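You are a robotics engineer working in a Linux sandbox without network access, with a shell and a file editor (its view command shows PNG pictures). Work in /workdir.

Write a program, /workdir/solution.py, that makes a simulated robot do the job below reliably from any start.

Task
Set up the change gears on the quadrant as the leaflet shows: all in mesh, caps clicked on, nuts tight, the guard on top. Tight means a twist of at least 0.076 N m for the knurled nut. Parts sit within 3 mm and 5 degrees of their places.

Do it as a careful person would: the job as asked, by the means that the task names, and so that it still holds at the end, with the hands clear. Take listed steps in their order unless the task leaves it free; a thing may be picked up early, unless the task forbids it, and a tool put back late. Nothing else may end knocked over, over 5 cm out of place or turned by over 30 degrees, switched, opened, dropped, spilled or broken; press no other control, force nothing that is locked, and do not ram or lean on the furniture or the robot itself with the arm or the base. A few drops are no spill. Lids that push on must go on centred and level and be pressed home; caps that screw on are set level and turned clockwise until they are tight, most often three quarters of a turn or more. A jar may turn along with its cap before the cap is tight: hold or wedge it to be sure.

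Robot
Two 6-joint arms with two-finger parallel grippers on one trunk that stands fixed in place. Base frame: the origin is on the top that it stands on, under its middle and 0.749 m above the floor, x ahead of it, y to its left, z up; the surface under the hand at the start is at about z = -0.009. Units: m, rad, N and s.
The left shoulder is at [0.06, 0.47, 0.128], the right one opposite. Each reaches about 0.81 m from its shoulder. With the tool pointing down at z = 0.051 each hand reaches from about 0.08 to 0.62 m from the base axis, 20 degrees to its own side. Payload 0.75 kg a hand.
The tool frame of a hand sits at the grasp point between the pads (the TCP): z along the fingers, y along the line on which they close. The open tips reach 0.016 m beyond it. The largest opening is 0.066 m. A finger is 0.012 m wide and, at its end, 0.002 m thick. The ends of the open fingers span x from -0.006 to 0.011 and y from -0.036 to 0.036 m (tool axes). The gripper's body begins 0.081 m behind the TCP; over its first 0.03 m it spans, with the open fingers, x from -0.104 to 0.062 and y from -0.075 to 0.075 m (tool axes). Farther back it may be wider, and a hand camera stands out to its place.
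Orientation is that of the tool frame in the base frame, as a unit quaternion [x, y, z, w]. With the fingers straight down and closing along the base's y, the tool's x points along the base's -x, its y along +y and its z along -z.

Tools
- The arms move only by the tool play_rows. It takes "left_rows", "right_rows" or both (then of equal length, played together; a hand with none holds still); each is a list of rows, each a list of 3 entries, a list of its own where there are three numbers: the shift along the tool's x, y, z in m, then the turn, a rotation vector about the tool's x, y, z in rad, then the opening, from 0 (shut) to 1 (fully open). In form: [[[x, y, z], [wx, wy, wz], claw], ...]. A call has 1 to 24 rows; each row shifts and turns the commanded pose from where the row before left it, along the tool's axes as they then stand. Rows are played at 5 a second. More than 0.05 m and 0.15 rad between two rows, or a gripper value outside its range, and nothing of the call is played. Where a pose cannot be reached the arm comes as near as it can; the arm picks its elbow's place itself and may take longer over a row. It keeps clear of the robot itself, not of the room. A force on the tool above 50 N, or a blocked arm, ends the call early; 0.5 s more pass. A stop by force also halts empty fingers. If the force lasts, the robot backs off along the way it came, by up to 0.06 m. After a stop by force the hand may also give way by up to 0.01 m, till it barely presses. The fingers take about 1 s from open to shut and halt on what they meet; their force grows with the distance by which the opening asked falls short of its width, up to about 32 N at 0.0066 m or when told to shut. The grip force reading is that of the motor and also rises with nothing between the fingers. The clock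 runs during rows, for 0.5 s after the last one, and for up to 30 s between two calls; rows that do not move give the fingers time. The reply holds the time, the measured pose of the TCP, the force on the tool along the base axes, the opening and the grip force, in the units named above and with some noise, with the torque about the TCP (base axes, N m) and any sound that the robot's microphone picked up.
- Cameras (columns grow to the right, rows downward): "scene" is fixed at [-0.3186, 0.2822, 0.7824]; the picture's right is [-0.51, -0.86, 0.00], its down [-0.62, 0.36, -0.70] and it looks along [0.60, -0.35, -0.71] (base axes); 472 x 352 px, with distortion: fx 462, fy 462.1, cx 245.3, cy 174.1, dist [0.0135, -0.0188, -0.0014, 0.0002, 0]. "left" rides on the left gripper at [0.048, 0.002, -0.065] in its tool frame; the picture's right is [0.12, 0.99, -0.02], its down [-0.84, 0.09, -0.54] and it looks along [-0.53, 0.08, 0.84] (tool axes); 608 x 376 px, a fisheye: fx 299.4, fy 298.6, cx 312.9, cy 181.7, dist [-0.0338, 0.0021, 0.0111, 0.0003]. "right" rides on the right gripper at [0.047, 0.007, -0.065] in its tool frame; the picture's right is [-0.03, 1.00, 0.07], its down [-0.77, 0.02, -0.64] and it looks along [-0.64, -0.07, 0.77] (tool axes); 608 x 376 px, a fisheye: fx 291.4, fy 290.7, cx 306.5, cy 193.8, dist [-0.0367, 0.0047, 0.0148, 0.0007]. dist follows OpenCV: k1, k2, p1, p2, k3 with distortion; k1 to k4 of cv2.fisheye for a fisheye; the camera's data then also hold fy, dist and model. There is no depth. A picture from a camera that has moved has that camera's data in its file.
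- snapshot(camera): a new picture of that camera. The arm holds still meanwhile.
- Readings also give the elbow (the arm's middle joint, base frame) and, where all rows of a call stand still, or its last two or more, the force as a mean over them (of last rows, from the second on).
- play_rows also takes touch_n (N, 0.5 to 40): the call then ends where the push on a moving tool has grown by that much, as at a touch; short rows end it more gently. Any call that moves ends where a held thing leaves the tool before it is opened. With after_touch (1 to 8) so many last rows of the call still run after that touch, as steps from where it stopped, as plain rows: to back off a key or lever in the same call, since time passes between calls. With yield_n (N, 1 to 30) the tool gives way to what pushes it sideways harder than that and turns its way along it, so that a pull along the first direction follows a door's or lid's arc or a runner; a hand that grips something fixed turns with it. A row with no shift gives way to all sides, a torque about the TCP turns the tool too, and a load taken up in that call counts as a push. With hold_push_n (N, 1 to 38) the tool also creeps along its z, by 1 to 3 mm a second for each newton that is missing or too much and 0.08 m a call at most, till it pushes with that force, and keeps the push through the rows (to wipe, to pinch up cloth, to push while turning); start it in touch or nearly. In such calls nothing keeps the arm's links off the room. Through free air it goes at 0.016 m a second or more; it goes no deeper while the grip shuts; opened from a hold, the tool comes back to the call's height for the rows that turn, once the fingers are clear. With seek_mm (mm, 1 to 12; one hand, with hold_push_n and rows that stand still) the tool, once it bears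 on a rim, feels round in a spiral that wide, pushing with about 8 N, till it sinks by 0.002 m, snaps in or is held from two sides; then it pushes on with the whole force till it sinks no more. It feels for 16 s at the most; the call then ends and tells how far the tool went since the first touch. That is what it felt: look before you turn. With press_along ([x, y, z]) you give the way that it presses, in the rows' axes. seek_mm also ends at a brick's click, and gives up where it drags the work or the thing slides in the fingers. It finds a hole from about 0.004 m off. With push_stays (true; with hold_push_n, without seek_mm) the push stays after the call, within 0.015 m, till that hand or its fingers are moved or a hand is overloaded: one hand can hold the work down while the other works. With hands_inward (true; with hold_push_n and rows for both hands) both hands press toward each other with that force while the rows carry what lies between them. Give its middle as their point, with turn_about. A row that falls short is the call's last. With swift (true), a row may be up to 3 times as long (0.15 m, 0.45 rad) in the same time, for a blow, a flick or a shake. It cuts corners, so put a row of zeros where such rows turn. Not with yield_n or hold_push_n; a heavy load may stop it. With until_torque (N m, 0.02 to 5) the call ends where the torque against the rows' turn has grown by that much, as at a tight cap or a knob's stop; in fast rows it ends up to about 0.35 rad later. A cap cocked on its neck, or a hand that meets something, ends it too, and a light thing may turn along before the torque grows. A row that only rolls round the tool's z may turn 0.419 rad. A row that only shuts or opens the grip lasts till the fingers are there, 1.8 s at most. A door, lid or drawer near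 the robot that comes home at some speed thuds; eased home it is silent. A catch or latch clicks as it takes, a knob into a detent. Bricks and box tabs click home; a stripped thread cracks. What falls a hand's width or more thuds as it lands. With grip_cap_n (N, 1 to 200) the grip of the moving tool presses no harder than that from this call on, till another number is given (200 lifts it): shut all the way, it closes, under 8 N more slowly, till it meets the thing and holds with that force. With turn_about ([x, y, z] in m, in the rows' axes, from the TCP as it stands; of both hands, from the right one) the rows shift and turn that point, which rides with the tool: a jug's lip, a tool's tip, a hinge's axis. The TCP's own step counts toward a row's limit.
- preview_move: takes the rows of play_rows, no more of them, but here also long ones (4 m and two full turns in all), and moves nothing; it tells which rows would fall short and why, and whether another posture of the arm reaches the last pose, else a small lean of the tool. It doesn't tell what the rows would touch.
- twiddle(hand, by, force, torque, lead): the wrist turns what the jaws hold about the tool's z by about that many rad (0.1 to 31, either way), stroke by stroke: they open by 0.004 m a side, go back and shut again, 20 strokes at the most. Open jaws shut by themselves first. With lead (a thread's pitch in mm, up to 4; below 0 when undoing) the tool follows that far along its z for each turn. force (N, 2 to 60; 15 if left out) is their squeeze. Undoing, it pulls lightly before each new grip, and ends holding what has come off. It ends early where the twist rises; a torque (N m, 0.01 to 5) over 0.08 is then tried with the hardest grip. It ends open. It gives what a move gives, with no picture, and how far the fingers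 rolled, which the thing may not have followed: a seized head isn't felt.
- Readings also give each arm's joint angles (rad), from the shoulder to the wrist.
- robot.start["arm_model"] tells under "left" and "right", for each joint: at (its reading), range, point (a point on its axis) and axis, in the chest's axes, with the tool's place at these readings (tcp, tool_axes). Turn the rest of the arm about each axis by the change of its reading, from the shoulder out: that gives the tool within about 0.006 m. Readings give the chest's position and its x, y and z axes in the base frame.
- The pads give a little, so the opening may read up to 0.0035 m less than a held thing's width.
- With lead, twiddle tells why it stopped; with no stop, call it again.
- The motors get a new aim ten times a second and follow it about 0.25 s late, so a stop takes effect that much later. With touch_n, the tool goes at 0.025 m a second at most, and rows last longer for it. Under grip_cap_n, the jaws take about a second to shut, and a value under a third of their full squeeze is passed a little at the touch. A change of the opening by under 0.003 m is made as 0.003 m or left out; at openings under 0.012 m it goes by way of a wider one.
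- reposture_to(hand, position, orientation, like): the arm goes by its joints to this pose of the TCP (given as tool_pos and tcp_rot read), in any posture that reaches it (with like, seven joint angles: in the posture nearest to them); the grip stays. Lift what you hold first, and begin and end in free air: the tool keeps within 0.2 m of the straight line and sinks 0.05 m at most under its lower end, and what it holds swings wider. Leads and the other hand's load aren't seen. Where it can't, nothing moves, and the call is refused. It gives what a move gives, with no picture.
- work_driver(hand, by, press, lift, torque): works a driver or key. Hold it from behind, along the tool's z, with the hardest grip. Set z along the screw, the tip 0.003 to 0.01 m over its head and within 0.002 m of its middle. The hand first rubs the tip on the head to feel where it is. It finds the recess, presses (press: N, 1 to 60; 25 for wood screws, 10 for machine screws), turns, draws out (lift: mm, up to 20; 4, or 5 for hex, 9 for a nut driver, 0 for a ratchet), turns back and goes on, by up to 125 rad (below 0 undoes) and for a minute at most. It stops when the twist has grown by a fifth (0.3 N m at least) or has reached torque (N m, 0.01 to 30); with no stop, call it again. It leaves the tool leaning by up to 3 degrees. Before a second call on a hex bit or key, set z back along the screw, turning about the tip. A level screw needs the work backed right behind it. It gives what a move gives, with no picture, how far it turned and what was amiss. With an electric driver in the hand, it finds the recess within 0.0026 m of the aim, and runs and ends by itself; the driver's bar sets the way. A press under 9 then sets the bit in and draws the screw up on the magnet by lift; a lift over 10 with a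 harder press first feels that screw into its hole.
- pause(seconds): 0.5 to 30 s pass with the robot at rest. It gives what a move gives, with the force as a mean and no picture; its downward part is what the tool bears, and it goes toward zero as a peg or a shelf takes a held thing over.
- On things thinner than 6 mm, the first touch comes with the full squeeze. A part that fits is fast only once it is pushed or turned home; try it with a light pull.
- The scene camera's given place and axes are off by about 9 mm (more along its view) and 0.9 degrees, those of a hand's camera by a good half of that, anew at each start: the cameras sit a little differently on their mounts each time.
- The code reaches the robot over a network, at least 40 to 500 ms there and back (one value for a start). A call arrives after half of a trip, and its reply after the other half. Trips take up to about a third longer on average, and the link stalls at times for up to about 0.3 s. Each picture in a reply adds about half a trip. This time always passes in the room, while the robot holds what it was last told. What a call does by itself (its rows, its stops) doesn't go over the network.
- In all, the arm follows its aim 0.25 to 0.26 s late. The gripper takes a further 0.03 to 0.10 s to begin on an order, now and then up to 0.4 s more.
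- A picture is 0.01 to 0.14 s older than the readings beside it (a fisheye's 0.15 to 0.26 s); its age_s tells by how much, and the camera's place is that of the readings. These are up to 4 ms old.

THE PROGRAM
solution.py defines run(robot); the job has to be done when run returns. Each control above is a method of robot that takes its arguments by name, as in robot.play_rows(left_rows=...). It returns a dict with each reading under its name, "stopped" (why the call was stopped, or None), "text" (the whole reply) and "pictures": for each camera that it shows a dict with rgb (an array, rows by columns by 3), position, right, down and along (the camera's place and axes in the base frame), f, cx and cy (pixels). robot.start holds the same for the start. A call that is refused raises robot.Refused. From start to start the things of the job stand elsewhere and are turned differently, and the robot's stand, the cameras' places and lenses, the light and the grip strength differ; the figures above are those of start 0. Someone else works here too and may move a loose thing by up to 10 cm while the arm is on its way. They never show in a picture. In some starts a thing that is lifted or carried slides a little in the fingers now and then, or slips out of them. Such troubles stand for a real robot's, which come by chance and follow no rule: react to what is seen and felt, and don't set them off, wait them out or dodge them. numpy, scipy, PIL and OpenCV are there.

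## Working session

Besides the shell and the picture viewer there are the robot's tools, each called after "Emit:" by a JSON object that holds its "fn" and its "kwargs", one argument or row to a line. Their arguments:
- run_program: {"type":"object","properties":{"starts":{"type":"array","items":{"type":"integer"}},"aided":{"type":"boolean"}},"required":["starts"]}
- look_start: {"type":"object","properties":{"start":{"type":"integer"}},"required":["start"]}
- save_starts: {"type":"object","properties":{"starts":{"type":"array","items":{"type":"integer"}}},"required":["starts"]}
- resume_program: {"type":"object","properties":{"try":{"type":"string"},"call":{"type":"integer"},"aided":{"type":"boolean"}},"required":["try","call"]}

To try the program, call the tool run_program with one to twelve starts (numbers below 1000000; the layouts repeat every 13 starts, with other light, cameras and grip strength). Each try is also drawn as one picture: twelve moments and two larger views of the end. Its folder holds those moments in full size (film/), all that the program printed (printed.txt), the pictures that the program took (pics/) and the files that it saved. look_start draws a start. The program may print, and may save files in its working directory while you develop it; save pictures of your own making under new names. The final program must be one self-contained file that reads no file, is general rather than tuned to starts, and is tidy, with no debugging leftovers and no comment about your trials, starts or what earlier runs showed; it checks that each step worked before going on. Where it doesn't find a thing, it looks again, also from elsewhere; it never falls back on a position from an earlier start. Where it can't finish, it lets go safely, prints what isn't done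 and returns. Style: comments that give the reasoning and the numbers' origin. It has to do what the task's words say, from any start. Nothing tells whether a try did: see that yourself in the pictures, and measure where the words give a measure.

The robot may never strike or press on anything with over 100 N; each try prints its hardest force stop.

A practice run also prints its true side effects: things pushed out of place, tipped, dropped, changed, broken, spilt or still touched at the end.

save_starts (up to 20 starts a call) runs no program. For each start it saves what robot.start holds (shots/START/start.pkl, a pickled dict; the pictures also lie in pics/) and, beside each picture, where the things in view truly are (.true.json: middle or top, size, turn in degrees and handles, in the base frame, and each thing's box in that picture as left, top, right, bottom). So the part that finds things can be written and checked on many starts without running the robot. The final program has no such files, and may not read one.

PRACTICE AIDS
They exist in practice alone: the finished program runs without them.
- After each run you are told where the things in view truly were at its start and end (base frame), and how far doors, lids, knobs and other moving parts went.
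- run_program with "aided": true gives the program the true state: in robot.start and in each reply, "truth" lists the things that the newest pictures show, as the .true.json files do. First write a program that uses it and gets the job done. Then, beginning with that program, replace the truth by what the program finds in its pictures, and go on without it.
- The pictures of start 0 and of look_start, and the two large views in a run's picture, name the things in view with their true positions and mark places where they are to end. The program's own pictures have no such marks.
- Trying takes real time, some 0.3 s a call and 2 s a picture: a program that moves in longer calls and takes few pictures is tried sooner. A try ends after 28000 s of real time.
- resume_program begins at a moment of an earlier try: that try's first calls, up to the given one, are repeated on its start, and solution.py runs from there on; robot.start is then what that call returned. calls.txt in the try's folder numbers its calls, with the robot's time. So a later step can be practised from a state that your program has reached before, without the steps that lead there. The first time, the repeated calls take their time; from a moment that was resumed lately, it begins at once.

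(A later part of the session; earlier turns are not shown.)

```bash
cd /workdir && sed -n 1,520p solution.py
```

```text
"""Sets up the change gears on the quadrant: sleeves, wheels, collars, caps, nuts and guard.

The arms are soft and their readings are off by far more than the parts' clearances, so the hand
cameras do the measuring. A survey calibrates both arms against the bench's wood grain and finds the
quadrant and the parts. Each part is then looked at before it is gripped, in the hand, and on its
stud, and it is lowered by feel. A step that fails is tried anew, and a part that has been moved or
has slipped out is looked for and, if need be, stood up again.
"""

import collections
import contextlib
import copy
import functools
import itertools

import cv2
import numpy as np
from scipy.linalg import block_diag
from scipy.ndimage import gaussian_filter1d
from scipy.spatial import ConvexHull
from scipy.spatial.transform import Rotation

MM = 0.001
DEG = np.pi / 180
UP = np.array([[0.0, 0.0, 1.0]])


class Trouble(Exception):
    """A step did not work; the message tells what was seen or felt."""


# ------------------------------------------------------------------------------------------------
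# Poses (4 x 4 matrices) and the arms' nominal kinematics
# ------------------------------------------------------------------------------------------------

inv = np.linalg.inv
norm = np.linalg.norm


def shift(x=0.0, y=0.0, z=0.0):
    pose = np.eye(4)
    pose[:3, 3] = x, y, z
    return pose


def turn(x=0.0, y=0.0, z=0.0):
    """The pose that turns by this rotation vector."""
    pose = np.eye(4)
    pose[:3, :3] = cv2.Rodrigues(np.array([x, y, z], float))[0]
    return pose


def rotvec(pose):
    return Rotation.from_matrix(pose[:3, :3]).as_rotvec()


def nudged(pose, step):
    """The pose shifted by step[:3] and turned about its own origin by step[3:] (outer axes)."""
    out = turn(*step[3:]) @ pose
    out[:3, 3] = pose[:3, 3] + step[:3]
    return out


def step_between(old, new):
    """The step for which nudged(old, step) is new."""
    return np.r_[new[:3, 3] - old[:3, 3], rotvec(new[:3, :3] @ old[:3, :3].T)]


def apply(pose, points):
    return np.asarray(points, float) @ pose[:3, :3].T + pose[:3, 3]


def motion_of(levers):
    """How points at these levers from a pose's origin move with each entry of a step (n, 3, 6)."""
    turning = np.cross(np.eye(3)[None], levers[:, None]).transpose(0, 2, 1)
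    return np.concatenate([np.broadcast_to(np.eye(3), turning.shape), turning], 2)


def raised(pose, height):
    return shift(z=height) @ pose


def levelled(pose):
    """The pose set upright at z = 0."""
    return shift(*pose[:2, 3]) @ turn(z=yaw_of(pose))


def swung(pose, axis, angle):
    """A pose turned about the z axis of another."""
    return axis @ turn(z=angle) @ inv(axis) @ pose


def wrap(angle, period=2 * np.pi):
    return (angle + period / 2) % period - period / 2


def bearing(vector):
    return np.arctan2(vector[1], vector[0])


def yaw_of(pose):
    return bearing(pose[:, 0])


def tilt_of(pose):
    return np.arccos(np.clip(pose[2, 2], -1, 1))


# A hand with this turn points down, with its camera behind it (toward -x) and looking along +x.
DOWN = turn(y=np.pi)

# Link lengths from the joints' points in robot.start["arm_model"]. The upper arm is cranked: the
# line from shoulder to elbow leads the shoulder's reading by CRANK.
UPPER_ARM, CRANK, FOREARM, WRIST_TO_TCP = 0.30585, 0.19595, 0.3, 0.19974
SIDE = {"left": -1, "right": 1}


def shoulder(side):
    return np.array([0.06, -0.47 * SIDE[side], 0.128])


def elbow_pose(side, q):
    return (shift(*shoulder(side)) @ turn(z=SIDE[side] * q[0]) @ turn(y=q[1] + CRANK)
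            @ shift(z=UPPER_ARM) @ turn(y=q[2] - CRANK))


def forward(side, q):
    """The TCP's pose at these angles of waist, shoulder, elbow, forearm roll, wrist and roll."""
    sense = SIDE[side]
    return (elbow_pose(side, q) @ shift(z=FOREARM) @ turn(z=sense * q[3]) @ turn(y=q[4])
            @ turn(z=sense * q[5]) @ shift(z=WRIST_TO_TCP))


def inverse(side, pose):
    """The elbow-up joint angles for a pose of the TCP; out of reach, those of a stretched arm."""
    sense = SIDE[side]
    wrist = pose[:3, 3] - pose[:3, 2] * WRIST_TO_TCP - shoulder(side)
    cosine = (wrist @ wrist - UPPER_ARM ** 2 - FOREARM ** 2) / (2 * UPPER_ARM * FOREARM)
    bend = np.arccos(np.clip(cosine, -1, 1))
    lean = (np.arctan2(norm(wrist[:2]), wrist[2])
            - np.arctan2(FOREARM * np.sin(bend), UPPER_ARM + FOREARM * np.cos(bend)))
    rest = (turn(z=bearing(wrist)) @ turn(y=lean + bend)).T @ pose
    return np.array([sense * bearing(wrist), lean - CRANK, bend + CRANK,
                     sense * bearing(rest[:, 2]), tilt_of(rest),
                     sense * np.arctan2(rest[2, 1], -rest[2, 0])])


def jacobian(function, x):
    """The steps of a pose-valued function for a unit change in each entry of x (6, n)."""
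    here = function(x)
    return np.array([step_between(here, function(x + d)) for d in np.eye(len(x)) * 1e-5]).T / 1e-5


def read_joints(side, reply):
    """Joint angles from a reply. They are rounded to 1 mrad (0.5 mm at the hand), so they are
    sharpened with the places of TCP and elbow, which are read to 0.1 mm."""
    q = np.delete(np.array(reply[side + "_joint angles"], float), 2)
    read = shift(*reply[side + "_tool_pos"])
    read[:3, :3] = Rotation.from_quat(reply[side + "_tcp_rot"]).as_matrix()
    rows = np.vstack([jacobian(lambda x: forward(side, x), q),
                      jacobian(lambda x: elbow_pose(side, x), q)[:3], np.eye(6)])
    gaps = np.r_[step_between(forward(side, q), read),
                 reply[side + "_elbow"] - elbow_pose(side, q)[:3, 3], np.zeros(6)]
    noise = np.repeat([1e-4, 7e-4, 1e-4, 4e-4, 4e-4], 3)
    return q + np.linalg.lstsq(rows / noise[:, None], gaps / noise, rcond=None)[0]


# ------------------------------------------------------------------------------------------------
# Pictures
# ------------------------------------------------------------------------------------------------

LENS_RIM = 299  # px from the optical centre; the fisheyes' pictures are black from 305 px on


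def blur(image, sigma):
    return cv2.GaussianBlur(np.asarray(image, np.float32), (0, 0), sigma)


def sample(image, pixels, how=cv2.INTER_LINEAR):
    """The image's values at a two-dimensional array of (column, row) pairs; zero outside it."""
    return cv2.remap(image, np.ascontiguousarray(pixels, np.float32), None, how)


def doubled(vectors):
    """Unit vectors of twice the angle: the same for an edge whichever of its sides is lighter."""
    angle = 2 * bearing(vectors.T)
    return np.c_[np.cos(angle), np.sin(angle)]


def edge_field(rgb, sigma, faint):
    """The doubled normal of the edge at each pixel, shortened to half at a faint contrast."""
    image = blur(rgb, sigma)
    dx, dy = (cv2.Sobel(image, -1, *order, scale=1 / 8) for order in ((1, 0), (0, 1)))
    cos, sin = (cv2.transform(a, np.ones((1, 3)) / 3) for a in (dx * dx - dy * dy, 2 * dx * dy))
    length = cv2.magnitude(cos, sin) + faint ** 2
    return cv2.merge([cos / length, sin / length])


def smooth_rows(table):
    return cv2.GaussianBlur(table, (9, 1), 2)


class Picture:
    """A picture of a hand camera. pose is the camera's, with x right, y down and z ahead."""

    def __init__(self, data):
        self.rgb = np.asarray(data["rgb"], np.uint8)
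        self.focal = np.array([data["f"], data["fy"]])
        self.centre = np.array([data["cx"], data["cy"]])
        self.warp = np.r_[data["dist"][::-1], 1.0]
        left, _, right = np.linalg.svd(np.transpose([data["right"], data["down"], data["along"]]))
        self.pose = shift(*data["position"])
        self.pose[:3, :3] = left @ right
        self.clear = None  # 1 where a pixel shows the room, not the hand or the lens's rim

    @property
    def eye(self):
        return self.pose[:3, 3]

    def edges(self):
        return edge_field(self.rgb, 0.8, 5)

    def tinted(self):
        """A twin of the picture in which two channels tell how yellow each spot is."""
        twin, light = copy.copy(self), np.log(blur(self.rgb, 0.6) + 20)
        yellow = 200 * (light[..., 1] - light[..., 2])
        twin.rgb = np.dstack([yellow, yellow, np.float32(0.7) * self.rgb[..., 1]])
        vars(twin).pop("edges", None)
        return twin

    def showing(self, thing):
        """The picture as it best shows a thing: a clear one shows by its tint."""
        return self.tinted if thing.shape.clear else self

    def project(self, points):
        seen = (points - self.eye) @ self.pose[:3, :3]
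        aside = np.hypot(seen[..., 0], seen[..., 1]) + 1e-12
        angle = np.arctan2(aside, seen[..., 2])
        gain = angle * np.polyval(self.warp, np.minimum(angle, 1.4) ** 2) / aside
        return seen[..., :2] * gain[..., None] * self.focal + self.centre

    def flow(self, points):
        """How the pixels of points move as these move along x, y and z (n, 2, 3)."""
        moved = self.project(points[:, None] + np.eye(3) * 1e-6)
        return (moved - self.project(points)[:, None]).transpose(0, 2, 1) / 1e-6

    def rays(self, pixels):
        flat = (pixels - self.centre) / self.focal
        radius = norm(flat, axis=-1, keepdims=True) + 1e-12
        table = np.linspace(0, 1.5, 600)
        angle = np.interp(radius, table * np.polyval(self.warp, table ** 2), table)
        local = np.concatenate([flat * np.sin(angle) / radius, np.cos(angle)], -1)
        return local @ self.pose[:3, :3].T

    def on_bench(self, pixels):
        rays = self.rays(pixels)
        return self.eye - rays * self.eye[2] / rays[..., 2:]

    def in_lens(self, pixels, margin=0):
        size = self.rgb.shape[1::-1]
        return ((norm(pixels - self.centre, axis=-1) < LENS_RIM - margin)
                & (pixels >= margin).all(-1) & (pixels < np.subtract(size, margin + 1)).all(-1))

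    def mask_without(self, things):
        """1 for the pixels whose view none of these things blocks (traced at every fourth)."""
        rows, columns = self.rgb.shape[:2]
        pixels = np.dstack(np.meshgrid(np.arange(1.5, columns, 4), np.arange(1.5, rows, 4)))
        far = self.eye + self.rays(pixels).reshape(-1, 3)
        free = self.in_lens(pixels)
        for thing in things:
            free &= ~thing.hides(self.eye, far).reshape(free.shape)
        free = cv2.erode(np.uint8(free), np.ones((3, 3)))
        return cv2.resize(free, (columns, rows), interpolation=cv2.INTER_NEAREST)

    def find_edges(self, points, normals, reach):
        """Looks up to reach pixels to both sides of each point's edge. Gives the pixels of the
        likeliest true edges and their contrast in grey levels a pixel (0 where there is none)."""
        if not len(points):
            return np.zeros((0, 2)), np.zeros(0)
        offsets = np.arange(-reach - 1, reach + 1.1, 0.25)
        pixels = self.project(points)
        across = pixels[:, None] + normals[:, None] * offsets[:, None]
        along = (normals[:, ::-1] * [-1, 1])[:, None]
        rgb = np.float32(self.rgb)
        colours = sum(sample(rgb, across + along * a, cv2.INTER_CUBIC) for a in (-1, 0, 1)) / 3
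        slope = norm(smooth_rows(np.diff(colours, axis=1)), axis=2) * 4 / np.sqrt(3)
        before, here, after = slope[:, :-2], slope[:, 1:-1], slope[:, 2:]
        offsets = offsets[1:-2] + 0.125 + 0.125 * (after - before) / (
            abs(2 * here - before - after) + 1e-6)
        contrast = here * (here > before) * (here >= after) * (abs(offsets) < reach)
        best = (np.arange(len(points)),
                (contrast / (contrast + 25) * np.exp(-(offsets / reach) ** 2)).argmax(1))
        found = np.where(contrast[best] > 0, offsets[best], 0)
        return pixels + normals * found[:, None], contrast[best]


# ------------------------------------------------------------------------------------------------
# Shapes: solids that hide what lies behind them, and the edges by which a camera knows them
# ------------------------------------------------------------------------------------------------

GRAZE = 0.15 * MM  # a line of sight may cut this deep into a solid, so none hides its own edges


def path(corners, closed=True, spacing=1.0, trim=0.0):
    """Samples along straight edges between corners (in mm), as rows of point and direction."""
    corners = np.array(corners, float)
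    ends = np.roll(corners, -1, 0) if closed else corners[1:]
    rows = []
    for start, end in zip(corners, ends):
        length = norm(end - start)
        count = max(1, round((length - 2 * trim) / spacing))
        along = trim + (np.arange(count) + 0.5) * (length - 2 * trim) / count
        way = (end - start) / length
        rows += [np.r_[(start + way * a) * MM, way] for a in along]
    return np.array(rows)


def circle(diameter, z, x=0.0, y=0.0, span=(0.0, 2 * np.pi), spacing=1.0):
    count = max(3, round((span[1] - span[0]) * diameter / 2 / spacing))
    angle = span[0] + (np.arange(count) + 0.5) * (span[1] - span[0]) / count
    outward = np.c_[np.cos(angle), np.sin(angle), np.zeros(count)]
    return np.c_[([x, y, z] + outward * diameter / 2) * MM, np.cross([0, 0, 1], outward)]


class Block:
    """A convex solid, given by its corners in mm."""

    def __init__(self, corners):
        self.faces = np.unique(ConvexHull(np.array(corners) * MM).equations.round(9), axis=0)

    def hides(self, eye, points):
        outside = self.faces[:, :3] @ eye + self.faces[:, 3] + GRAZE
        rate = (points - eye) @ self.faces[:, :3].T + 1e-15
        crossing = -outside / rate
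        return np.where(rate < 0, crossing, 0).max(1) < np.where(rate > 0, crossing, 1).min(1)

    def flanks(self, eye):
        return np.zeros((0, 6))


class Ring:
    """An upright tube, or with no bore a cylinder; diameters and heights in mm."""

    def __init__(self, bore, diameter, low, high, x=0.0, y=0.0, outlined=True):
        self.inner, self.outer = bore / 2 * MM, diameter / 2 * MM
        self.levels, self.middle = np.array([low, high]) * MM, np.array([x, y]) * MM
        self.outlined = outlined

    def hides(self, eye, points):
        start, way = eye[:2] - self.middle, points - eye + 1e-12
        ends = np.sort((self.levels + [GRAZE, -GRAZE] - eye[2]) / way[:, 2:], 1).clip(0, 1)
        closest = np.clip(-way[:, :2] @ start / (way[:, :2] ** 2).sum(1), *ends.T)
        radii = norm(start + np.c_[ends, closest][..., None] * way[:, None, :2], axis=2)
        return ((ends[:, 0] < ends[:, 1]) & (radii.min(1) < self.outer - GRAZE)
                & (radii.max(1) > self.inner + GRAZE))

    def flanks(self, eye):
        """The two upright lines along which the wall turns away from the eye."""
        toward = eye[:2] - self.middle
        heights = np.arange(self.levels[0] + MM, self.levels[1] - 0.5 * MM, MM)
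        if not self.outlined or norm(toward) < 2 * self.outer:
            return np.zeros((0, 6))
        angles = bearing(toward) + np.array([1, -1]) * np.arccos(self.outer / norm(toward))
        feet = self.middle + self.outer * np.c_[np.cos(angles), np.sin(angles)]
        return np.array([[*foot, z, 0, 0, 1] for foot in feet for z in heights]).reshape(-1, 6)


class Shape:
    teeth, clear = 0, False

    def __init__(self, solids, edges):
        self.solids, self.edges = solids, np.vstack(edges)


class Thing:
    """A shape at a pose; size is the factor by which it is larger than the shape's figures."""

    def __init__(self, shape, pose, size=1.0):
        self.shape, self.pose, self.size = shape, pose, size

    def point(self, local):
        return apply(self.pose, np.asarray(local) * self.size)

    def local(self, points):
        return (points - self.pose[:3, 3]) @ self.pose[:3, :3] / self.size

    def hides(self, eye, points):
        eye, points = self.local(eye), self.local(points)
        return np.any([solid.hides(eye, points) for solid in self.shape.solids], 0)

    def outline(self, picture, others=()):
        """The points of its edges that the picture shows, and the edges' normals in the picture."""
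        eye = self.local(picture.eye)
        edges = np.vstack([self.shape.edges] + [solid.flanks(eye) for solid in self.shape.solids])
        points = self.point(edges[:, :3])
        pixels = picture.project(points)
        along = picture.project(self.point(edges[:, :3] + 1e-5 * edges[:, 3:])) - pixels
        seen = picture.in_lens(pixels, 3)
        for thing in {self, *others}:
            seen[seen] = ~thing.hides(picture.eye, points[seen])
        normals = along[:, ::-1] * [-1, 1] / (norm(along, axis=1, keepdims=True) + 1e-12)
        return points[seen], normals[seen]


class Edges:
    """The edges of a thing, each paired with the likeliest edge of a picture within reach px."""

    def __init__(self, picture, thing, others, reach):
        self.picture, self.thing = picture.showing(thing), thing
        points, self.normals = thing.outline(picture, others)
        self.local = thing.local(points)
        self.pixels, contrast = self.picture.find_edges(points, self.normals, reach)
        # Grain and noise reach about 4 grey levels a pixel.
        self.weight = contrast ** 2 / (contrast ** 2 + 6 ** 2)

    def points(self):
        return self.thing.point(self.local)

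    def misses(self):
        return ((self.picture.project(self.points()) - self.pixels) * self.normals).sum(1)

    def sums(self, motion, tolerance):
        """The normal equations for unknowns that move the points so against the camera."""
        rows = self.normals[:, None] @ self.picture.flow(self.points()) @ motion
        return robust_sums(self.misses()[:, None], rows, tolerance, self.weight)

    def agreement(self):
        """For each point, up to 1, how well the picture bears its edge out. Edges that run across
        it count against it, so that busy print is like nothing; but from afar, teeth are a blur."""
        close = self.weight * np.exp(-self.misses() ** 2)
        afar = norm(self.picture.eye - self.thing.pose[:3, 3]) > 0.18
        if not len(close) or self.thing.shape.teeth and afar:
            return close
        seen = sample(self.picture.edges, self.pixels[None])[0]
        return close * (seen * doubled(self.normals)).sum(1) / (norm(seen, axis=1) + 1e-6)


def robust_sums(misses, rows, tolerance, weight=1.0):
    """The normal equations' matrix and vector for misses (n, k) that change by rows (n, k, m).
    Misses beyond the tolerance count less and less (Geman-McClure)."""
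    weight = weight / (tolerance + (misses ** 2).sum(1) / tolerance)
    rows = (rows * weight[:, None, None]).reshape(-1, rows.shape[2])
    return rows.T @ rows, rows.T @ (misses * weight[:, None]).ravel()


# The fingers in the tool frame, fitted to their silhouettes in the hand cameras: x, the distance
# outward from the pad, and z, in mm.
PAD_X, TIP_Z = 4 * MM, 16 * MM
FINGER_OUTLINE = [(16.8, 18.5, -22), (9.4, 1.5, 16), (9.4, 0, 16), (-0.6, 0, 16), (-22.8, 6.1, -45)]
FINGER_BLADE = FINGER_OUTLINE + [(20, 4, -36), (20, 25, -36), (-22.8, 28, -45)]
FINGER_ROOT = [(x, out, z) for x, z in [(20, -36), (28, -43), (30, -52), (24, -62), (-30, -62),
                                        (-20, -38)] for out in (5, 28)]


def fingers(gap):
    """The shape of the hand at this opening."""
    solids = [Block([(x, y, z) for x in (-45, 22) for y in (-80, 80) for z in (-62, -80)])]
    edges = []
    for sense in (1, -1):
        blade, root, line = ((np.array(corners) + [0, gap / 2 / MM, 0]) * [1, sense, 1]
                             for corners in (FINGER_BLADE, FINGER_ROOT, FINGER_OUTLINE))
        solids += [Block(blade), Block(root)]
        edges += [path(line[i:i + 2][::sense], False, 2.5, 1.5) for i in (0, 2, 3)]
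    return Shape(solids, edges)


# ------------------------------------------------------------------------------------------------
# The parts, in mm as measured in close pictures. A set may be some percent larger or smaller as a
# whole; that factor is taken from the quadrant. A part's origin is the middle of its underside,
# and its x axis runs through its key or keyway.
# ------------------------------------------------------------------------------------------------

MODULE = 1.5                            # a wheel's diameter is (teeth + 2) times this
WHEEL_HEIGHT = 10
BORE, KEYWAY_WIDTH, KEYWAY_REACH = 14.4, 5.2, 9.45
BARREL, FLANGE_HEIGHT, SLEEVE_HEIGHT = 13.9, 4, 24
KEY_WIDTH, KEY_REACH, KEY_TOP = 4, 9, 21


class Kind(Shape):
    """The shape of a loose part. face holds the edges of its top that show from afar. hold is
    the diameter by which it is gripped, at what height, and how far below that the tips reach."""

    def __init__(self, name, solids, edges, face, hold, teeth=0):
        super().__init__(solids, edges)
        self.name, self.face, self.teeth = name, face, teeth
        self.width, self.waist, self.bite = np.array(hold) * MM
        rings = [solid for solid in solids if isinstance(solid, Ring)]
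        self.height = max(ring.levels[1] for ring in rings)
        self.radius = max(self.width / 2, *(ring.outer for ring in rings))
        self.rough = Shape(rings, [circle(2 * radius / MM, z / MM, spacing=self.radius / MM / 4)
                                   for ring in rings for z in ring.levels
                                   for radius in (ring.inner, ring.outer) if radius])


def keyway():
    side = KEYWAY_WIDTH / 2
    mouth = np.sqrt(BORE ** 2 / 4 - side ** 2)
    corners = [(mouth, -side), (KEYWAY_REACH, -side), (KEYWAY_REACH, side), (mouth, side)]
    return path([(x, y, WHEEL_HEIGHT) for x, y in corners], False, 0.5, 0.3)


def keyed_bore():
    gap = np.arcsin(KEYWAY_WIDTH / BORE)
    return [keyway()] + [circle(BORE, z, span=(gap, 2 * np.pi - gap), spacing=spacing)
                         for z, spacing in ((9.6, 0.7), (0.3, 1.5))]


def toothing(teeth):
    """The outline of a wheel's teeth; one of them is in line with the keyway."""
    pitch = teeth * MODULE / 2
    flank = [(-1.9, 1.35), (0, 0.95), (1.5, 0.3)]    # beyond the pitch circle, half the thickness
    tooth = [(pitch + out, sense * half, WHEEL_HEIGHT) for sense in (-1, 1)
             for out, half in flank[::-sense]]
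    return path(np.vstack([apply(turn(z=2 * np.pi * k / teeth), tooth) for k in range(teeth)]),
                spacing=1.4)
```

Emit:
{"fn": "run_program", "kwargs": {
  "starts": [77,78,79,80,81]
}}

```text
start 77: the program ran to its end; ended at 2111 s after 1299 calls; force stops 0; side effects: none; picture: runs/060_start77/film.png
truly, at the start (base frame, m): black change wheel middle [0.169, 0.203, 0.005], turned -106.0 degrees; red change wheel middle [0.201, -0.572, 0.005], turned 121.0 degrees; gold change wheel middle [0.382, 0.124, 0.005], turned -123.0 degrees; green change wheel middle [0.436, -0.326, 0.005], turned 24.0 degrees; silver change wheel middle [0.288, -0.401, 0.005], turned 82.0 degrees; blue change wheel middle [0.143, 0.09, 0.005], turned 160.0 degrees; keyed sleeve middle [0.347, -0.295, 0.012], turned -119.0 degrees; keyed sleeve middle [0.249, -0.275, 0.012], turned 69.0 degrees; keyed sleeve middle [0.187, -0.123, 0.012], turned -116.0 degrees; keyed sleeve middle [0.171, -0.391, 0.012], turned -58.0 degrees; spacing collar middle [0.404, 0.223, 0.005], turned -147.0 degrees; spacing collar middle [0.247, 0.046, 0.005], turned 111.0 degrees; gear guard middle [0.376, -0.14, 0.014], turned -105.0 degrees; knurled nut middle [0.372, -0.389, 0.01], turned -180.0 degrees; retaining cap middle [0.292, 0.12, 0.005], turned -168.0 degrees; knurled nut middle [-0.004, -0.265, 0.01], turned -139.0 degrees
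truly, at the end (base frame, m): black change wheel middle [0.247, -0.045, 0.023], turned -76.0 degrees; red change wheel middle [0.263, -0.083, 0.023], turned 78.0 degrees; green change wheel middle [0.26, -0.16, 0.023], turned -52.0 degrees; silver change wheel middle [0.263, -0.083, 0.033], turned 81.0 degrees; blue change wheel middle [0.245, -0.121, 0.033], turned -121.0 degrees; spacing collar middle [0.247, -0.046, 0.033], turned -77.0 degrees; gear guard middle [0.254, -0.107, 0.078], turned -92.0 degrees; knurled nut middle [0.26, -0.161, 0.049], turned 121.0 degrees; retaining cap middle [0.244, -0.121, 0.044], turned 140.0 degrees; knurled nut middle [0.248, -0.045, 0.049], turned 80.0 degrees; retaining cap middle [0.263, -0.083, 0.044], turned -25.0 degrees; clipboard middle [0.537, -0.59, 0.009], turned -105.0 degrees; calculator middle [0.602, 0.376, 0.009], turned -89.0 degrees
The gears are set up: the caps clicked on, the nuts tight and the guard on top.

start 78: the program ran to its end; ended at 2288 s after 1390 calls; force stops 0; side effects: none; picture: runs/060_start78/film.png
truly, at the start (base frame, m): black change wheel middle [0.164, 0.181, -0.004], turned -174.0 degrees; red change wheel middle [0.288, -0.539, -0.004], turned -106.0 degrees; gold change wheel middle [0.168, 0.043, -0.004], turned 132.0 degrees; green change wheel middle [0.258, 0.22, -0.004], turned 57.0 degrees; silver change wheel middle [0.19, 0.266, -0.004], turned 175.0 degrees; blue change wheel middle [0.433, 0.233, -0.004], turned -151.0 degrees; keyed sleeve middle [0.489, -0.334, 0.003], turned -168.0 degrees; keyed sleeve middle [0.508, -0.201, 0.003], turned -52.0 degrees; keyed sleeve middle [0.354, -0.233, 0.003], turned 129.0 degrees; keyed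 sleeve middle [0.3, -0.202, 0.003], turned 155.0 degrees; spacing collar middle [0.18, -0.077, -0.004], turned -68.0 degrees; spacing collar middle [0.443, 0.152, -0.004], turned -93.0 degrees; gear guard middle [0.437, -0.013, 0.005], turned -101.0 degrees; knurled nut middle [0.321, -0.279, 0.002], turned -13.0 degrees; retaining cap middle [0.156, 0.003, -0.003], turned -156.0 degrees; knurled nut middle [0.365, -0.384, 0.002], turned -61.0 degrees
truly, at the end (base frame, m): black change wheel middle [0.259, 0.001, 0.014], turned 107.0 degrees; red change wheel middle [0.281, -0.035, 0.014], turned -114.0 degrees; gold change wheel middle [0.268, -0.075, 0.014], turned -131.0 degrees; green change wheel middle [0.29, -0.112, 0.014], turned -115.0 degrees; silver change wheel middle [0.28, -0.035, 0.024], turned -114.0 degrees; blue change wheel middle [0.268, -0.075, 0.024], turned -129.0 degrees; keyed sleeve middle [0.268, -0.075, 0.017], turned -129.0 degrees; keyed sleeve middle [0.259, 0.0, 0.017], turned 107.0 degrees; spacing collar middle [0.259, 0.001, 0.024], turned 108.0 degrees; spacing collar middle [0.29, -0.111, 0.024], turned -117.0 degrees; gear guard middle [0.275, -0.06, 0.069], turned -83.0 degrees; knurled nut middle [0.259, 0.0, 0.04], turned -82.0 degrees; retaining cap middle [0.28, -0.035, 0.035], turned -179.0 degrees; knurled nut middle [0.29, -0.112, 0.04], turned -120.0 degrees; retaining cap middle [0.268, -0.076, 0.035], turned 150.0 degrees; calculator middle [0.543, 0.405, 0.0], turned -71.0 degrees
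gold wheel on stud 3: stopped in row 4 (right hand): the force on the tool changed by as much as was asked; the commanded pose now lies on the row's line, as far along as the tool got
green wheel on stud 4: stopped in row 5 (right hand): the held thing left the tool; the commanded pose is now the measured one
The gears are set up: the caps clicked on, the nuts tight and the guard on top.

start 79: the program ran to its end; ended at 1985 s after 1307 calls; force stops 0; side effects: none; picture: runs/060_start79/film.png
truly, at the start (base frame, m): black change wheel middle [0.336, 0.115, 0.001], turned -55.0 degrees; red change wheel middle [0.049, 0.2, 0.001], turned -119.0 degrees; gold change wheel middle [0.217, 0.301, 0.001], turned -174.0 degrees; green change wheel middle [0.229, 0.095, 0.001], turned 118.0 degrees; silver change wheel middle [0.086, -0.033, 0.001], turned 177.0 degrees; blue change wheel middle [0.119, 0.24, 0.001], turned -176.0 degrees; keyed sleeve middle [0.328, -0.244, 0.007], turned 170.0 degrees; keyed sleeve middle [0.384, -0.327, 0.007], turned 73.0 degrees; keyed sleeve middle [0.253, -0.226, 0.007], turned -88.0 degrees; keyed sleeve middle [0.301, -0.323, 0.007], turned 91.0 degrees; spacing collar middle [0.266, -0.274, 0.001], turned 166.0 degrees; spacing collar middle [0.414, -0.264, 0.001], turned -137.0 degrees; gear guard middle [0.394, -0.034, 0.009], turned -72.0 degrees; knurled nut middle [0.354, -0.483, 0.006], turned -179.0 degrees; retaining cap middle [0.13, 0.013, 0.001], turned -23.0 degrees; retaining cap middle [0.126, -0.183, 0.001], turned -54.0 degrees
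truly, at the end (base frame, m): black change wheel middle [0.223, -0.016, 0.018], turned -105.0 degrees; red change wheel middle [0.247, -0.047, 0.018], turned -122.0 degrees; green change wheel middle [0.265, -0.119, 0.018], turned -125.0 degrees; silver change wheel middle [0.247, -0.047, 0.028], turned -122.0 degrees; blue change wheel middle [0.24, -0.088, 0.028], turned -124.0 degrees; keyed sleeve middle [0.247, -0.047, 0.021], turned -122.0 degrees; keyed sleeve middle [0.265, -0.12, 0.021], turned -127.0 degrees; keyed sleeve middle [0.222, -0.016, 0.021], turned -106.0 degrees; keyed sleeve middle [0.24, -0.088, 0.021], turned -125.0 degrees; spacing collar middle [0.222, -0.016, 0.028], turned -104.0 degrees; gear guard middle [0.245, -0.072, 0.071], turned -76.0 degrees; knurled nut middle [0.265, -0.12, 0.043], turned -152.0 degrees; retaining cap middle [0.247, -0.047, 0.038], turned -48.0 degrees; knurled nut middle [0.223, -0.016, 0.043], turned 54.0 degrees; retaining cap middle [0.24, -0.088, 0.038], turned -69.0 degrees; calculator middle [0.363, 0.463, 0.005], turned -75.0 degrees
blue wheel on stud 3: stopped in row 5 (left hand): the held thing left the tool; the commanded pose is now the measured one
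The gears are set up: the caps clicked on, the nuts tight and the guard on top.

start 80: the program ran to its end; ended at 2019 s after 1240 calls; force stops 0; side effects: none; picture: runs/060_start80/film.png
truly, at the start (base frame, m): black change wheel middle [0.071, -0.326, 0.003], turned -129.0 degrees; red change wheel middle [0.321, 0.059, 0.003], turned 14.0 degrees; gold change wheel middle [0.134, -0.174, 0.003], turned 159.0 degrees; green change wheel middle [0.146, 0.197, 0.003], turned -137.0 degrees; silver change wheel middle [0.36, 0.154, 0.003], turned -8.0 degrees; blue change wheel middle [0.156, 0.063, 0.003], turned 175.0 degrees; keyed sleeve middle [0.352, -0.39, 0.01], turned -90.0 degrees; keyed sleeve middle [0.168, -0.111, 0.01], turned 18.0 degrees; keyed sleeve middle [0.287, -0.177, 0.01], turned 153.0 degrees; keyed sleeve middle [0.247, -0.212, 0.01], turned 177.0 degrees; spacing collar middle [0.236, 0.176, 0.003], turned -100.0 degrees; spacing collar middle [0.178, -0.234, 0.003], turned -103.0 degrees; gear guard middle [0.384, -0.113, 0.012], turned -101.0 degrees; knurled nut middle [0.264, -0.339, 0.009], turned 170.0 degrees; retaining cap middle [0.413, 0.221, 0.004], turned 121.0 degrees; knurled nut middle [0.328, -0.017, 0.009], turned -93.0 degrees
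truly, at the end (base frame, m): black change wheel middle [0.227, -0.002, 0.021], turned -72.0 degrees; red change wheel middle [0.241, -0.039, 0.021], turned -121.0 degrees; green change wheel middle [0.237, -0.113, 0.021], turned -139.0 degrees; silver change wheel middle [0.241, -0.039, 0.03], turned -121.0 degrees; blue change wheel middle [0.222, -0.075, 0.03], turned -110.0 degrees; keyed sleeve middle [0.237, -0.114, 0.024], turned -139.0 degrees; keyed sleeve middle [0.227, -0.002, 0.024], turned -70.0 degrees; keyed sleeve middle [0.222, -0.075, 0.024], turned -112.0 degrees; spacing collar middle [0.227, -0.002, 0.03], turned -72.0 degrees; spacing collar middle [0.237, -0.113, 0.03], turned -140.0 degrees; gear guard middle [0.232, -0.062, 0.074], turned -93.0 degrees; knurled nut middle [0.237, -0.114, 0.046], turned -73.0 degrees; retaining cap middle [0.241, -0.039, 0.041], turned 68.0 degrees; knurled nut middle [0.227, -0.002, 0.046], turned 0.0 degrees; retaining cap middle [0.222, -0.075, 0.041], turned -77.0 degrees; clipboard middle [0.522, -0.568, 0.008], turned -98.0 degrees
The gears are set up: the caps clicked on, the nuts tight and the guard on top.

start 81: the program ran to its end; ended at 2326 s after 1475 calls; force stops 0; side effects: none; picture: runs/060_start81/film.png
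truly, at the start (base frame, m): black change wheel middle [0.279, 0.183, -0.004], turned 96.0 degrees; red change wheel middle [0.144, 0.047, -0.004], turned -68.0 degrees; gold change wheel middle [0.185, 0.238, -0.004], turned 101.0 degrees; green change wheel middle [0.325, 0.328, -0.004], turned 128.0 degrees; silver change wheel middle [0.321, -0.148, -0.004], turned -150.0 degrees; blue change wheel middle [0.243, -0.161, -0.004], turned 12.0 degrees; keyed sleeve middle [0.078, -0.178, 0.003], turned 116.0 degrees; keyed sleeve middle [0.32, -0.382, 0.003], turned -14.0 degrees; keyed sleeve middle [0.411, -0.145, 0.003], turned 88.0 degrees; keyed sleeve middle [0.227, -0.331, 0.003], turned -126.0 degrees; spacing collar middle [0.491, -0.227, -0.004], turned -111.0 degrees; spacing collar middle [0.506, 0.213, -0.004], turned -42.0 degrees; gear guard middle [0.377, 0.047, 0.005], turned -78.0 degrees; knurled nut middle [0.19, -0.087, 0.002], turned -177.0 degrees; retaining cap middle [0.135, -0.009, -0.003], turned 24.0 degrees; knurled nut middle [0.153, -0.154, 0.002], turned 55.0 degrees
truly, at the end (base frame, m): black change wheel middle [0.252, 0.077, 0.014], turned -122.0 degrees; red change wheel middle [0.271, 0.041, 0.014], turned 50.0 degrees; green change wheel middle [0.275, -0.036, 0.014], turned 57.0 degrees; silver change wheel middle [0.271, 0.041, 0.024], turned 49.0 degrees; blue change wheel middle [0.256, 0.002, 0.024], turned -104.0 degrees; spacing collar middle [0.276, -0.036, 0.024], turned 56.0 degrees; spacing collar middle [0.252, 0.077, 0.024], turned -122.0 degrees; gear guard middle [0.264, 0.016, 0.069], turned -86.0 degrees; knurled nut middle [0.252, 0.078, 0.04], turned -149.0 degrees; retaining cap middle [0.271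, 0.041, 0.035], turned 49.0 degrees; knurled nut middle [0.276, -0.036, 0.04], turned 21.0 degrees; retaining cap middle [0.256, 0.002, 0.035], turned -179.0 degrees; calculator middle [0.576, 0.48, 0.001], turned -33.0 degrees; clipboard middle [0.613, -0.447, 0.001], turned -87.0 degrees
nut on stud 4: the nut has swivelled in the fingers
The gears are set up: the caps clicked on, the nuts tight and the guard on top.
```

```bash
cd /workdir && cmp solution.py /tmp/final_060.py && ls runs | tail -8
```

```text
059_start74
059_start75
059_start76
060_start77
060_start78
060_start79
060_start80
060_start81
```

View /workdir/runs/060_start78/film.png

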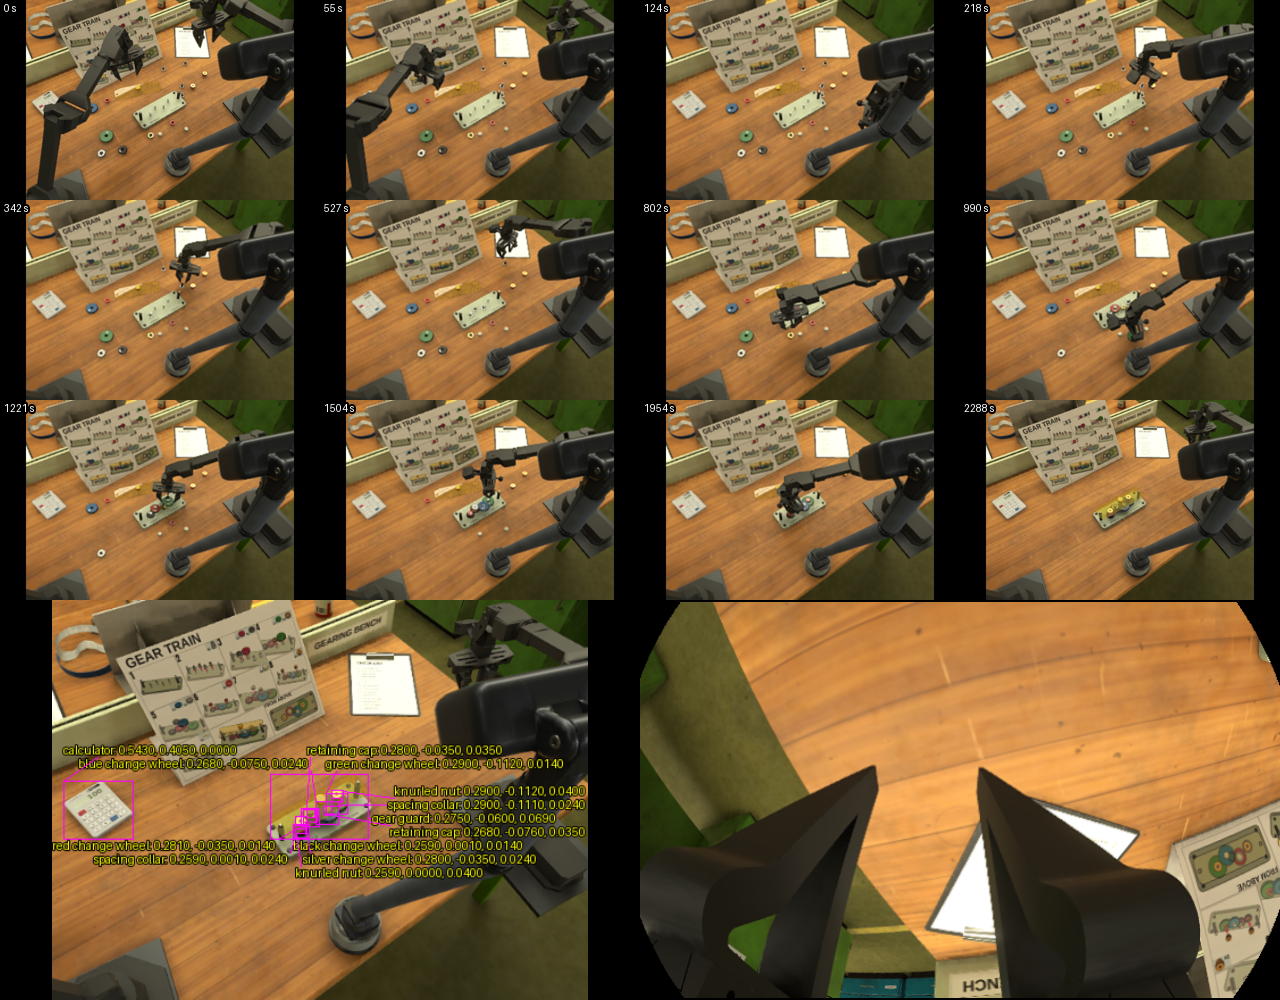

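Emit:
{"fn": "run_program", "kwargs": {
  "starts": [82,83,84,85,86]
}}

```text
start 82: the program ran to its end; ended at 2192 s after 1327 calls; force stops 0; side effects: none; picture: runs/061_start82/film.png
truly, at the start (base frame, m): black change wheel middle [0.122, 0.011, 0.0], turned 172.0 degrees; red change wheel middle [0.2, 0.319, 0.0], turned 91.0 degrees; gold change wheel middle [0.3, -0.445, 0.0], turned -124.0 degrees; green change wheel middle [0.45, 0.355, 0.0], turned -70.0 degrees; silver change wheel middle [0.181, -0.297, 0.0], turned 70.0 degrees; blue change wheel middle [0.141, 0.156, 0.0], turned -123.0 degrees; keyed sleeve middle [0.369, -0.202, 0.007], turned 17.0 degrees; keyed sleeve middle [0.172, -0.01, 0.007], turned -77.0 degrees; keyed sleeve middle [0.198, -0.164, 0.007], turned 162.0 degrees; keyed sleeve middle [0.25, -0.228, 0.007], turned 46.0 degrees; spacing collar middle [0.368, 0.215, 0.0], turned 52.0 degrees; spacing collar middle [0.021, 0.091, 0.0], turned 79.0 degrees; gear guard middle [0.393, 0.031, 0.009], turned -63.0 degrees; knurled nut middle [0.363, -0.313, 0.006], turned 9.0 degrees; retaining cap middle [0.255, 0.331, 0.001], turned -83.0 degrees; knurled nut middle [0.463, -0.199, 0.006], turned -176.0 degrees
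truly, at the end (base frame, m): black change wheel middle [0.235, 0.042, 0.018], turned -107.0 degrees; red change wheel middle [0.256, 0.008, 0.018], turned -158.0 degrees; green change wheel middle [0.266, -0.069, 0.018], turned 74.0 degrees; silver change wheel middle [0.256, 0.008, 0.028], turned -156.0 degrees; blue change wheel middle [0.243, -0.033, 0.028], turned 73.0 degrees; spacing collar middle [0.235, 0.042, 0.028], turned -108.0 degrees; spacing collar middle [0.265, -0.069, 0.028], turned 74.0 degrees; gear guard middle [0.251, -0.019, 0.073], turned -83.0 degrees; knurled nut middle [0.266, -0.07, 0.044], turned -58.0 degrees; retaining cap middle [0.256, 0.007, 0.039], turned -116.0 degrees; knurled nut middle [0.235, 0.042, 0.044], turned 127.0 degrees; retaining cap middle [0.244, -0.033, 0.039], turned 84.0 degrees; calculator middle [0.421, 0.486, 0.005], turned -27.0 degrees; clipboard middle [0.614, -0.437, 0.004], turned -82.0 degrees
black wheel on stud 1: the black wheel is not where it was
The gears are set up: the caps clicked on, the nuts tight and the guard on top.

start 83: the program ran to its end; ended at 1985 s after 1303 calls; force stops 0; side effects: none; picture: runs/061_start83/film.png
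truly, at the start (base frame, m): black change wheel middle [0.459, 0.115, -0.001], turned 62.0 degrees; red change wheel middle [0.186, 0.469, -0.001], turned 14.0 degrees; gold change wheel middle [0.34, 0.231, -0.001], turned 95.0 degrees; green change wheel middle [0.343, 0.315, -0.001], turned 174.0 degrees; silver change wheel middle [0.358, 0.134, -0.001], turned 174.0 degrees; blue change wheel middle [0.356, 0.415, -0.001], turned -63.0 degrees; keyed sleeve middle [0.385, 0.054, 0.006], turned -4.0 degrees; keyed sleeve middle [0.384, -0.095, 0.006], turned -165.0 degrees; keyed sleeve middle [0.346, -0.019, 0.006], turned -16.0 degrees; keyed sleeve middle [0.216, -0.205, 0.006], turned -76.0 degrees; spacing collar middle [0.13, -0.058, -0.001], turned 17.0 degrees; spacing collar middle [0.312, -0.134, -0.001], turned -9.0 degrees; gear guard middle [0.15, 0.155, 0.008], turned -75.0 degrees; knurled nut middle [0.193, -0.003, 0.004], turned 40.0 degrees; retaining cap middle [0.381, -0.203, -0.001], turned 121.0 degrees; knurled nut middle [0.183, -0.309, 0.004], turned -31.0 degrees
truly, at the end (base frame, m): black change wheel middle [0.259, 0.113, 0.017], turned 115.0 degrees; red change wheel middle [0.274, 0.075, 0.017], turned -31.0 degrees; green change wheel middle [0.271, -0.002, 0.017], turned -126.0 degrees; silver change wheel middle [0.274, 0.075, 0.027], turned -32.0 degrees; blue change wheel middle [0.255, 0.037, 0.027], turned -119.0 degrees; spacing collar middle [0.259, 0.113, 0.027], turned 114.0 degrees; spacing collar middle [0.271, -0.002, 0.027], turned -124.0 degrees; gear guard middle [0.265, 0.05, 0.072], turned -92.0 degrees; knurled nut middle [0.259, 0.113, 0.043], turned -119.0 degrees; retaining cap middle [0.255,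 0.037, 0.038], turned 147.0 degrees; knurled nut middle [0.271, -0.003, 0.043], turned -124.0 degrees; retaining cap middle [0.274, 0.075, 0.038], turned -25.0 degrees; clipboard middle [0.54, -0.439, 0.003], turned -94.0 degrees; calculator middle [0.563, 0.482, 0.004], turned -49.0 degrees
The gears are set up: the caps clicked on, the nuts tight and the guard on top.

start 84: the program ran to its end; ended at 2423 s after 1340 calls; force stops 0; side effects: none; picture: runs/061_start84/film.png
truly, at the start (base frame, m): red change wheel middle [0.152, 0.128, -0.004], turned -105.0 degrees; gold change wheel middle [0.048, 0.165, -0.004], turned 135.0 degrees; green change wheel middle [0.37, 0.331, -0.004], turned -81.0 degrees; silver change wheel middle [0.368, -0.081, -0.004], turned 40.0 degrees; blue change wheel middle [0.333, 0.415, -0.004], turned 96.0 degrees; keyed sleeve middle [0.25, -0.251, 0.003], turned -88.0 degrees; keyed sleeve middle [0.169, -0.263, 0.003], turned -148.0 degrees; keyed sleeve middle [0.137, -0.095, 0.003], turned -103.0 degrees; keyed sleeve middle [0.282, -0.146, 0.003], turned 92.0 degrees; spacing collar middle [0.278, 0.485, -0.004], turned -31.0 degrees; spacing collar middle [0.261, -0.068, -0.004], turned 179.0 degrees; gear guard middle [0.406, 0.123, 0.005], turned -76.0 degrees; knurled nut middle [0.21, -0.085, 0.001], turned 24.0 degrees; retaining cap middle [0.347, -0.019, -0.004], turned -117.0 degrees; knurled nut middle [0.323, -0.117, 0.001], turned -90.0 degrees; retaining cap middle [0.132, 0.079, -0.004], turned -80.0 degrees
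truly, at the end (base frame, m): black change wheel middle [0.241, 0.159, 0.014], turned -74.0 degrees; red change wheel middle [0.26, 0.122, 0.014], turned 131.0 degrees; green change wheel middle [0.263, 0.044, 0.014], turned -147.0 degrees; silver change wheel middle [0.26, 0.122, 0.024], turned 134.0 degrees; blue change wheel middle [0.244, 0.082, 0.024], turned -115.0 degrees; spacing collar middle [0.263, 0.044, 0.024], turned -145.0 degrees; spacing collar middle [0.241, 0.159, 0.024], turned -75.0 degrees; gear guard middle [0.252, 0.097, 0.069], turned -87.0 degrees; knurled nut middle [0.242, 0.159, 0.04], turned -46.0 degrees; retaining cap middle [0.244, 0.083, 0.035], turned -125.0 degrees; knurled nut middle [0.263, 0.045, 0.04], turned -175.0 degrees; retaining cap middle [0.26, 0.122, 0.035], turned -57.0 degrees; calculator middle [0.544, 0.568, 0.001], turned -101.0 degrees; clipboard middle [0.561, -0.362, 0.0], turned -95.0 degrees
sleeve on stud 2: the sleeve is not where it was
The gears are set up: the caps clicked on, the nuts tight and the guard on top.

start 85: the program ran to its end; ended at 2311 s after 1320 calls; force stops 0; side effects: none; picture: runs/061_start85/film.png
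truly, at the start (base frame, m): black change wheel middle [0.152, -0.295, -0.001], turned 43.0 degrees; red change wheel middle [0.407, 0.181, -0.001], turned -81.0 degrees; gold change wheel middle [0.355, 0.319, -0.001], turned -161.0 degrees; green change wheel middle [0.288, 0.497, -0.001], turned 169.0 degrees; silver change wheel middle [0.338, -0.209, -0.001], turned 2.0 degrees; blue change wheel middle [0.288, 0.421, -0.001], turned 163.0 degrees; keyed sleeve middle [0.19, -0.207, 0.006], turned -72.0 degrees; keyed sleeve middle [0.172, 0.085, 0.006], turned 29.0 degrees; keyed sleeve middle [0.182, -0.122, 0.006], turned -126.0 degrees; keyed sleeve middle [0.175, -0.06, 0.006], turned 177.0 degrees; spacing collar middle [0.32, -0.27, -0.001], turned 1.0 degrees; spacing collar middle [0.092, 0.138, -0.001], turned 32.0 degrees; gear guard middle [0.432, -0.001, 0.008], turned -64.0 degrees; knurled nut middle [0.244, -0.091, 0.005], turned -92.0 degrees; retaining cap middle [0.011, -0.136, 0.0], turned -45.0 degrees; knurled nut middle [0.149, 0.014, 0.005], turned 179.0 degrees
truly, at the end (base frame, m): black change wheel middle [0.272, 0.106, 0.017], turned 116.0 degrees; red change wheel middle [0.285, 0.069, 0.017], turned 122.0 degrees; green change wheel middle [0.28, -0.007, 0.017], turned -141.0 degrees; silver change wheel middle [0.285, 0.069, 0.027], turned 125.0 degrees; blue change wheel middle [0.265, 0.032, 0.027], turned -109.0 degrees; spacing collar middle [0.279, -0.007, 0.027], turned -137.0 degrees; spacing collar middle [0.272, 0.106, 0.027], turned 116.0 degrees; gear guard middle [0.275, 0.045, 0.071], turned -95.0 degrees; knurled nut middle [0.279, -0.007, 0.043], turned 159.0 degrees; retaining cap middle [0.265, 0.032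, 0.038], turned -139.0 degrees; knurled nut middle [0.272, 0.107, 0.043], turned 101.0 degrees; retaining cap middle [0.285, 0.069, 0.038], turned -72.0 degrees; clipboard middle [0.543, -0.493, 0.003], turned -93.0 degrees; calculator middle [0.587, 0.524, 0.004], turned -55.0 degrees
The gears are set up: the caps clicked on, the nuts tight and the guard on top.

start 86: the program ran to its end; ended at 2117 s after 1267 calls; force stops 0; side effects: none; picture: runs/061_start86/film.png
truly, at the start (base frame, m): red change wheel middle [0.481, 0.11, -0.002], turned -96.0 degrees; gold change wheel middle [0.481, -0.248, -0.002], turned -151.0 degrees; green change wheel middle [0.221, 0.345, -0.002], turned 178.0 degrees; silver change wheel middle [0.19, 0.044, -0.002], turned 119.0 degrees; blue change wheel middle [0.288, 0.169, -0.002], turned -114.0 degrees; keyed sleeve middle [0.184, -0.019, 0.006], turned 41.0 degrees; keyed sleeve middle [0.272, -0.213, 0.006], turned -59.0 degrees; keyed sleeve middle [0.198, -0.403, 0.006], turned 101.0 degrees; keyed sleeve middle [0.34, -0.26, 0.006], turned -55.0 degrees; spacing collar middle [0.466, 0.174, -0.002], turned 7.0 degrees; spacing collar middle [0.092, -0.046, -0.002], turned -65.0 degrees; gear guard middle [0.374, 0.012, 0.007], turned 94.0 degrees; knurled nut middle [0.042, -0.199, 0.004], turned -26.0 degrees; retaining cap middle [0.487, -0.162, -0.001], turned 50.0 degrees; knurled nut middle [0.34, -0.334, 0.004], turned -117.0 degrees; retaining cap middle [0.266, -0.297, -0.001], turned 127.0 degrees
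truly, at the end (base frame, m): black change wheel middle [0.266, 0.052, 0.016], turned 110.0 degrees; red change wheel middle [0.283, 0.015, 0.016], turned -104.0 degrees; green change wheel middle [0.282, -0.063, 0.016], turned 144.0 degrees; silver change wheel middle [0.283, 0.015, 0.026], turned -102.0 degrees; blue change wheel middle [0.265, -0.023, 0.026], turned -98.0 degrees; spacing collar middle [0.282, -0.062, 0.026], turned 143.0 degrees; spacing collar middle [0.266, 0.052, 0.026], turned 109.0 degrees; gear guard middle [0.275, -0.01, 0.071], turned 90.0 degrees; knurled nut middle [0.266, 0.053, 0.043], turned -151.0 degrees; retaining cap middle [0.283, 0.015, 0.038], turned 67.0 degrees; knurled nut middle [0.282, -0.062, 0.043], turned 171.0 degrees; retaining cap middle [0.265, -0.023, 0.038], turned 156.0 degrees; calculator middle [0.544, 0.47, 0.003], turned -48.0 degrees; clipboard middle [0.565, -0.49, 0.003], turned -96.0 degrees
The gears are set up: the caps clicked on, the nuts tight and the guard on top.
```

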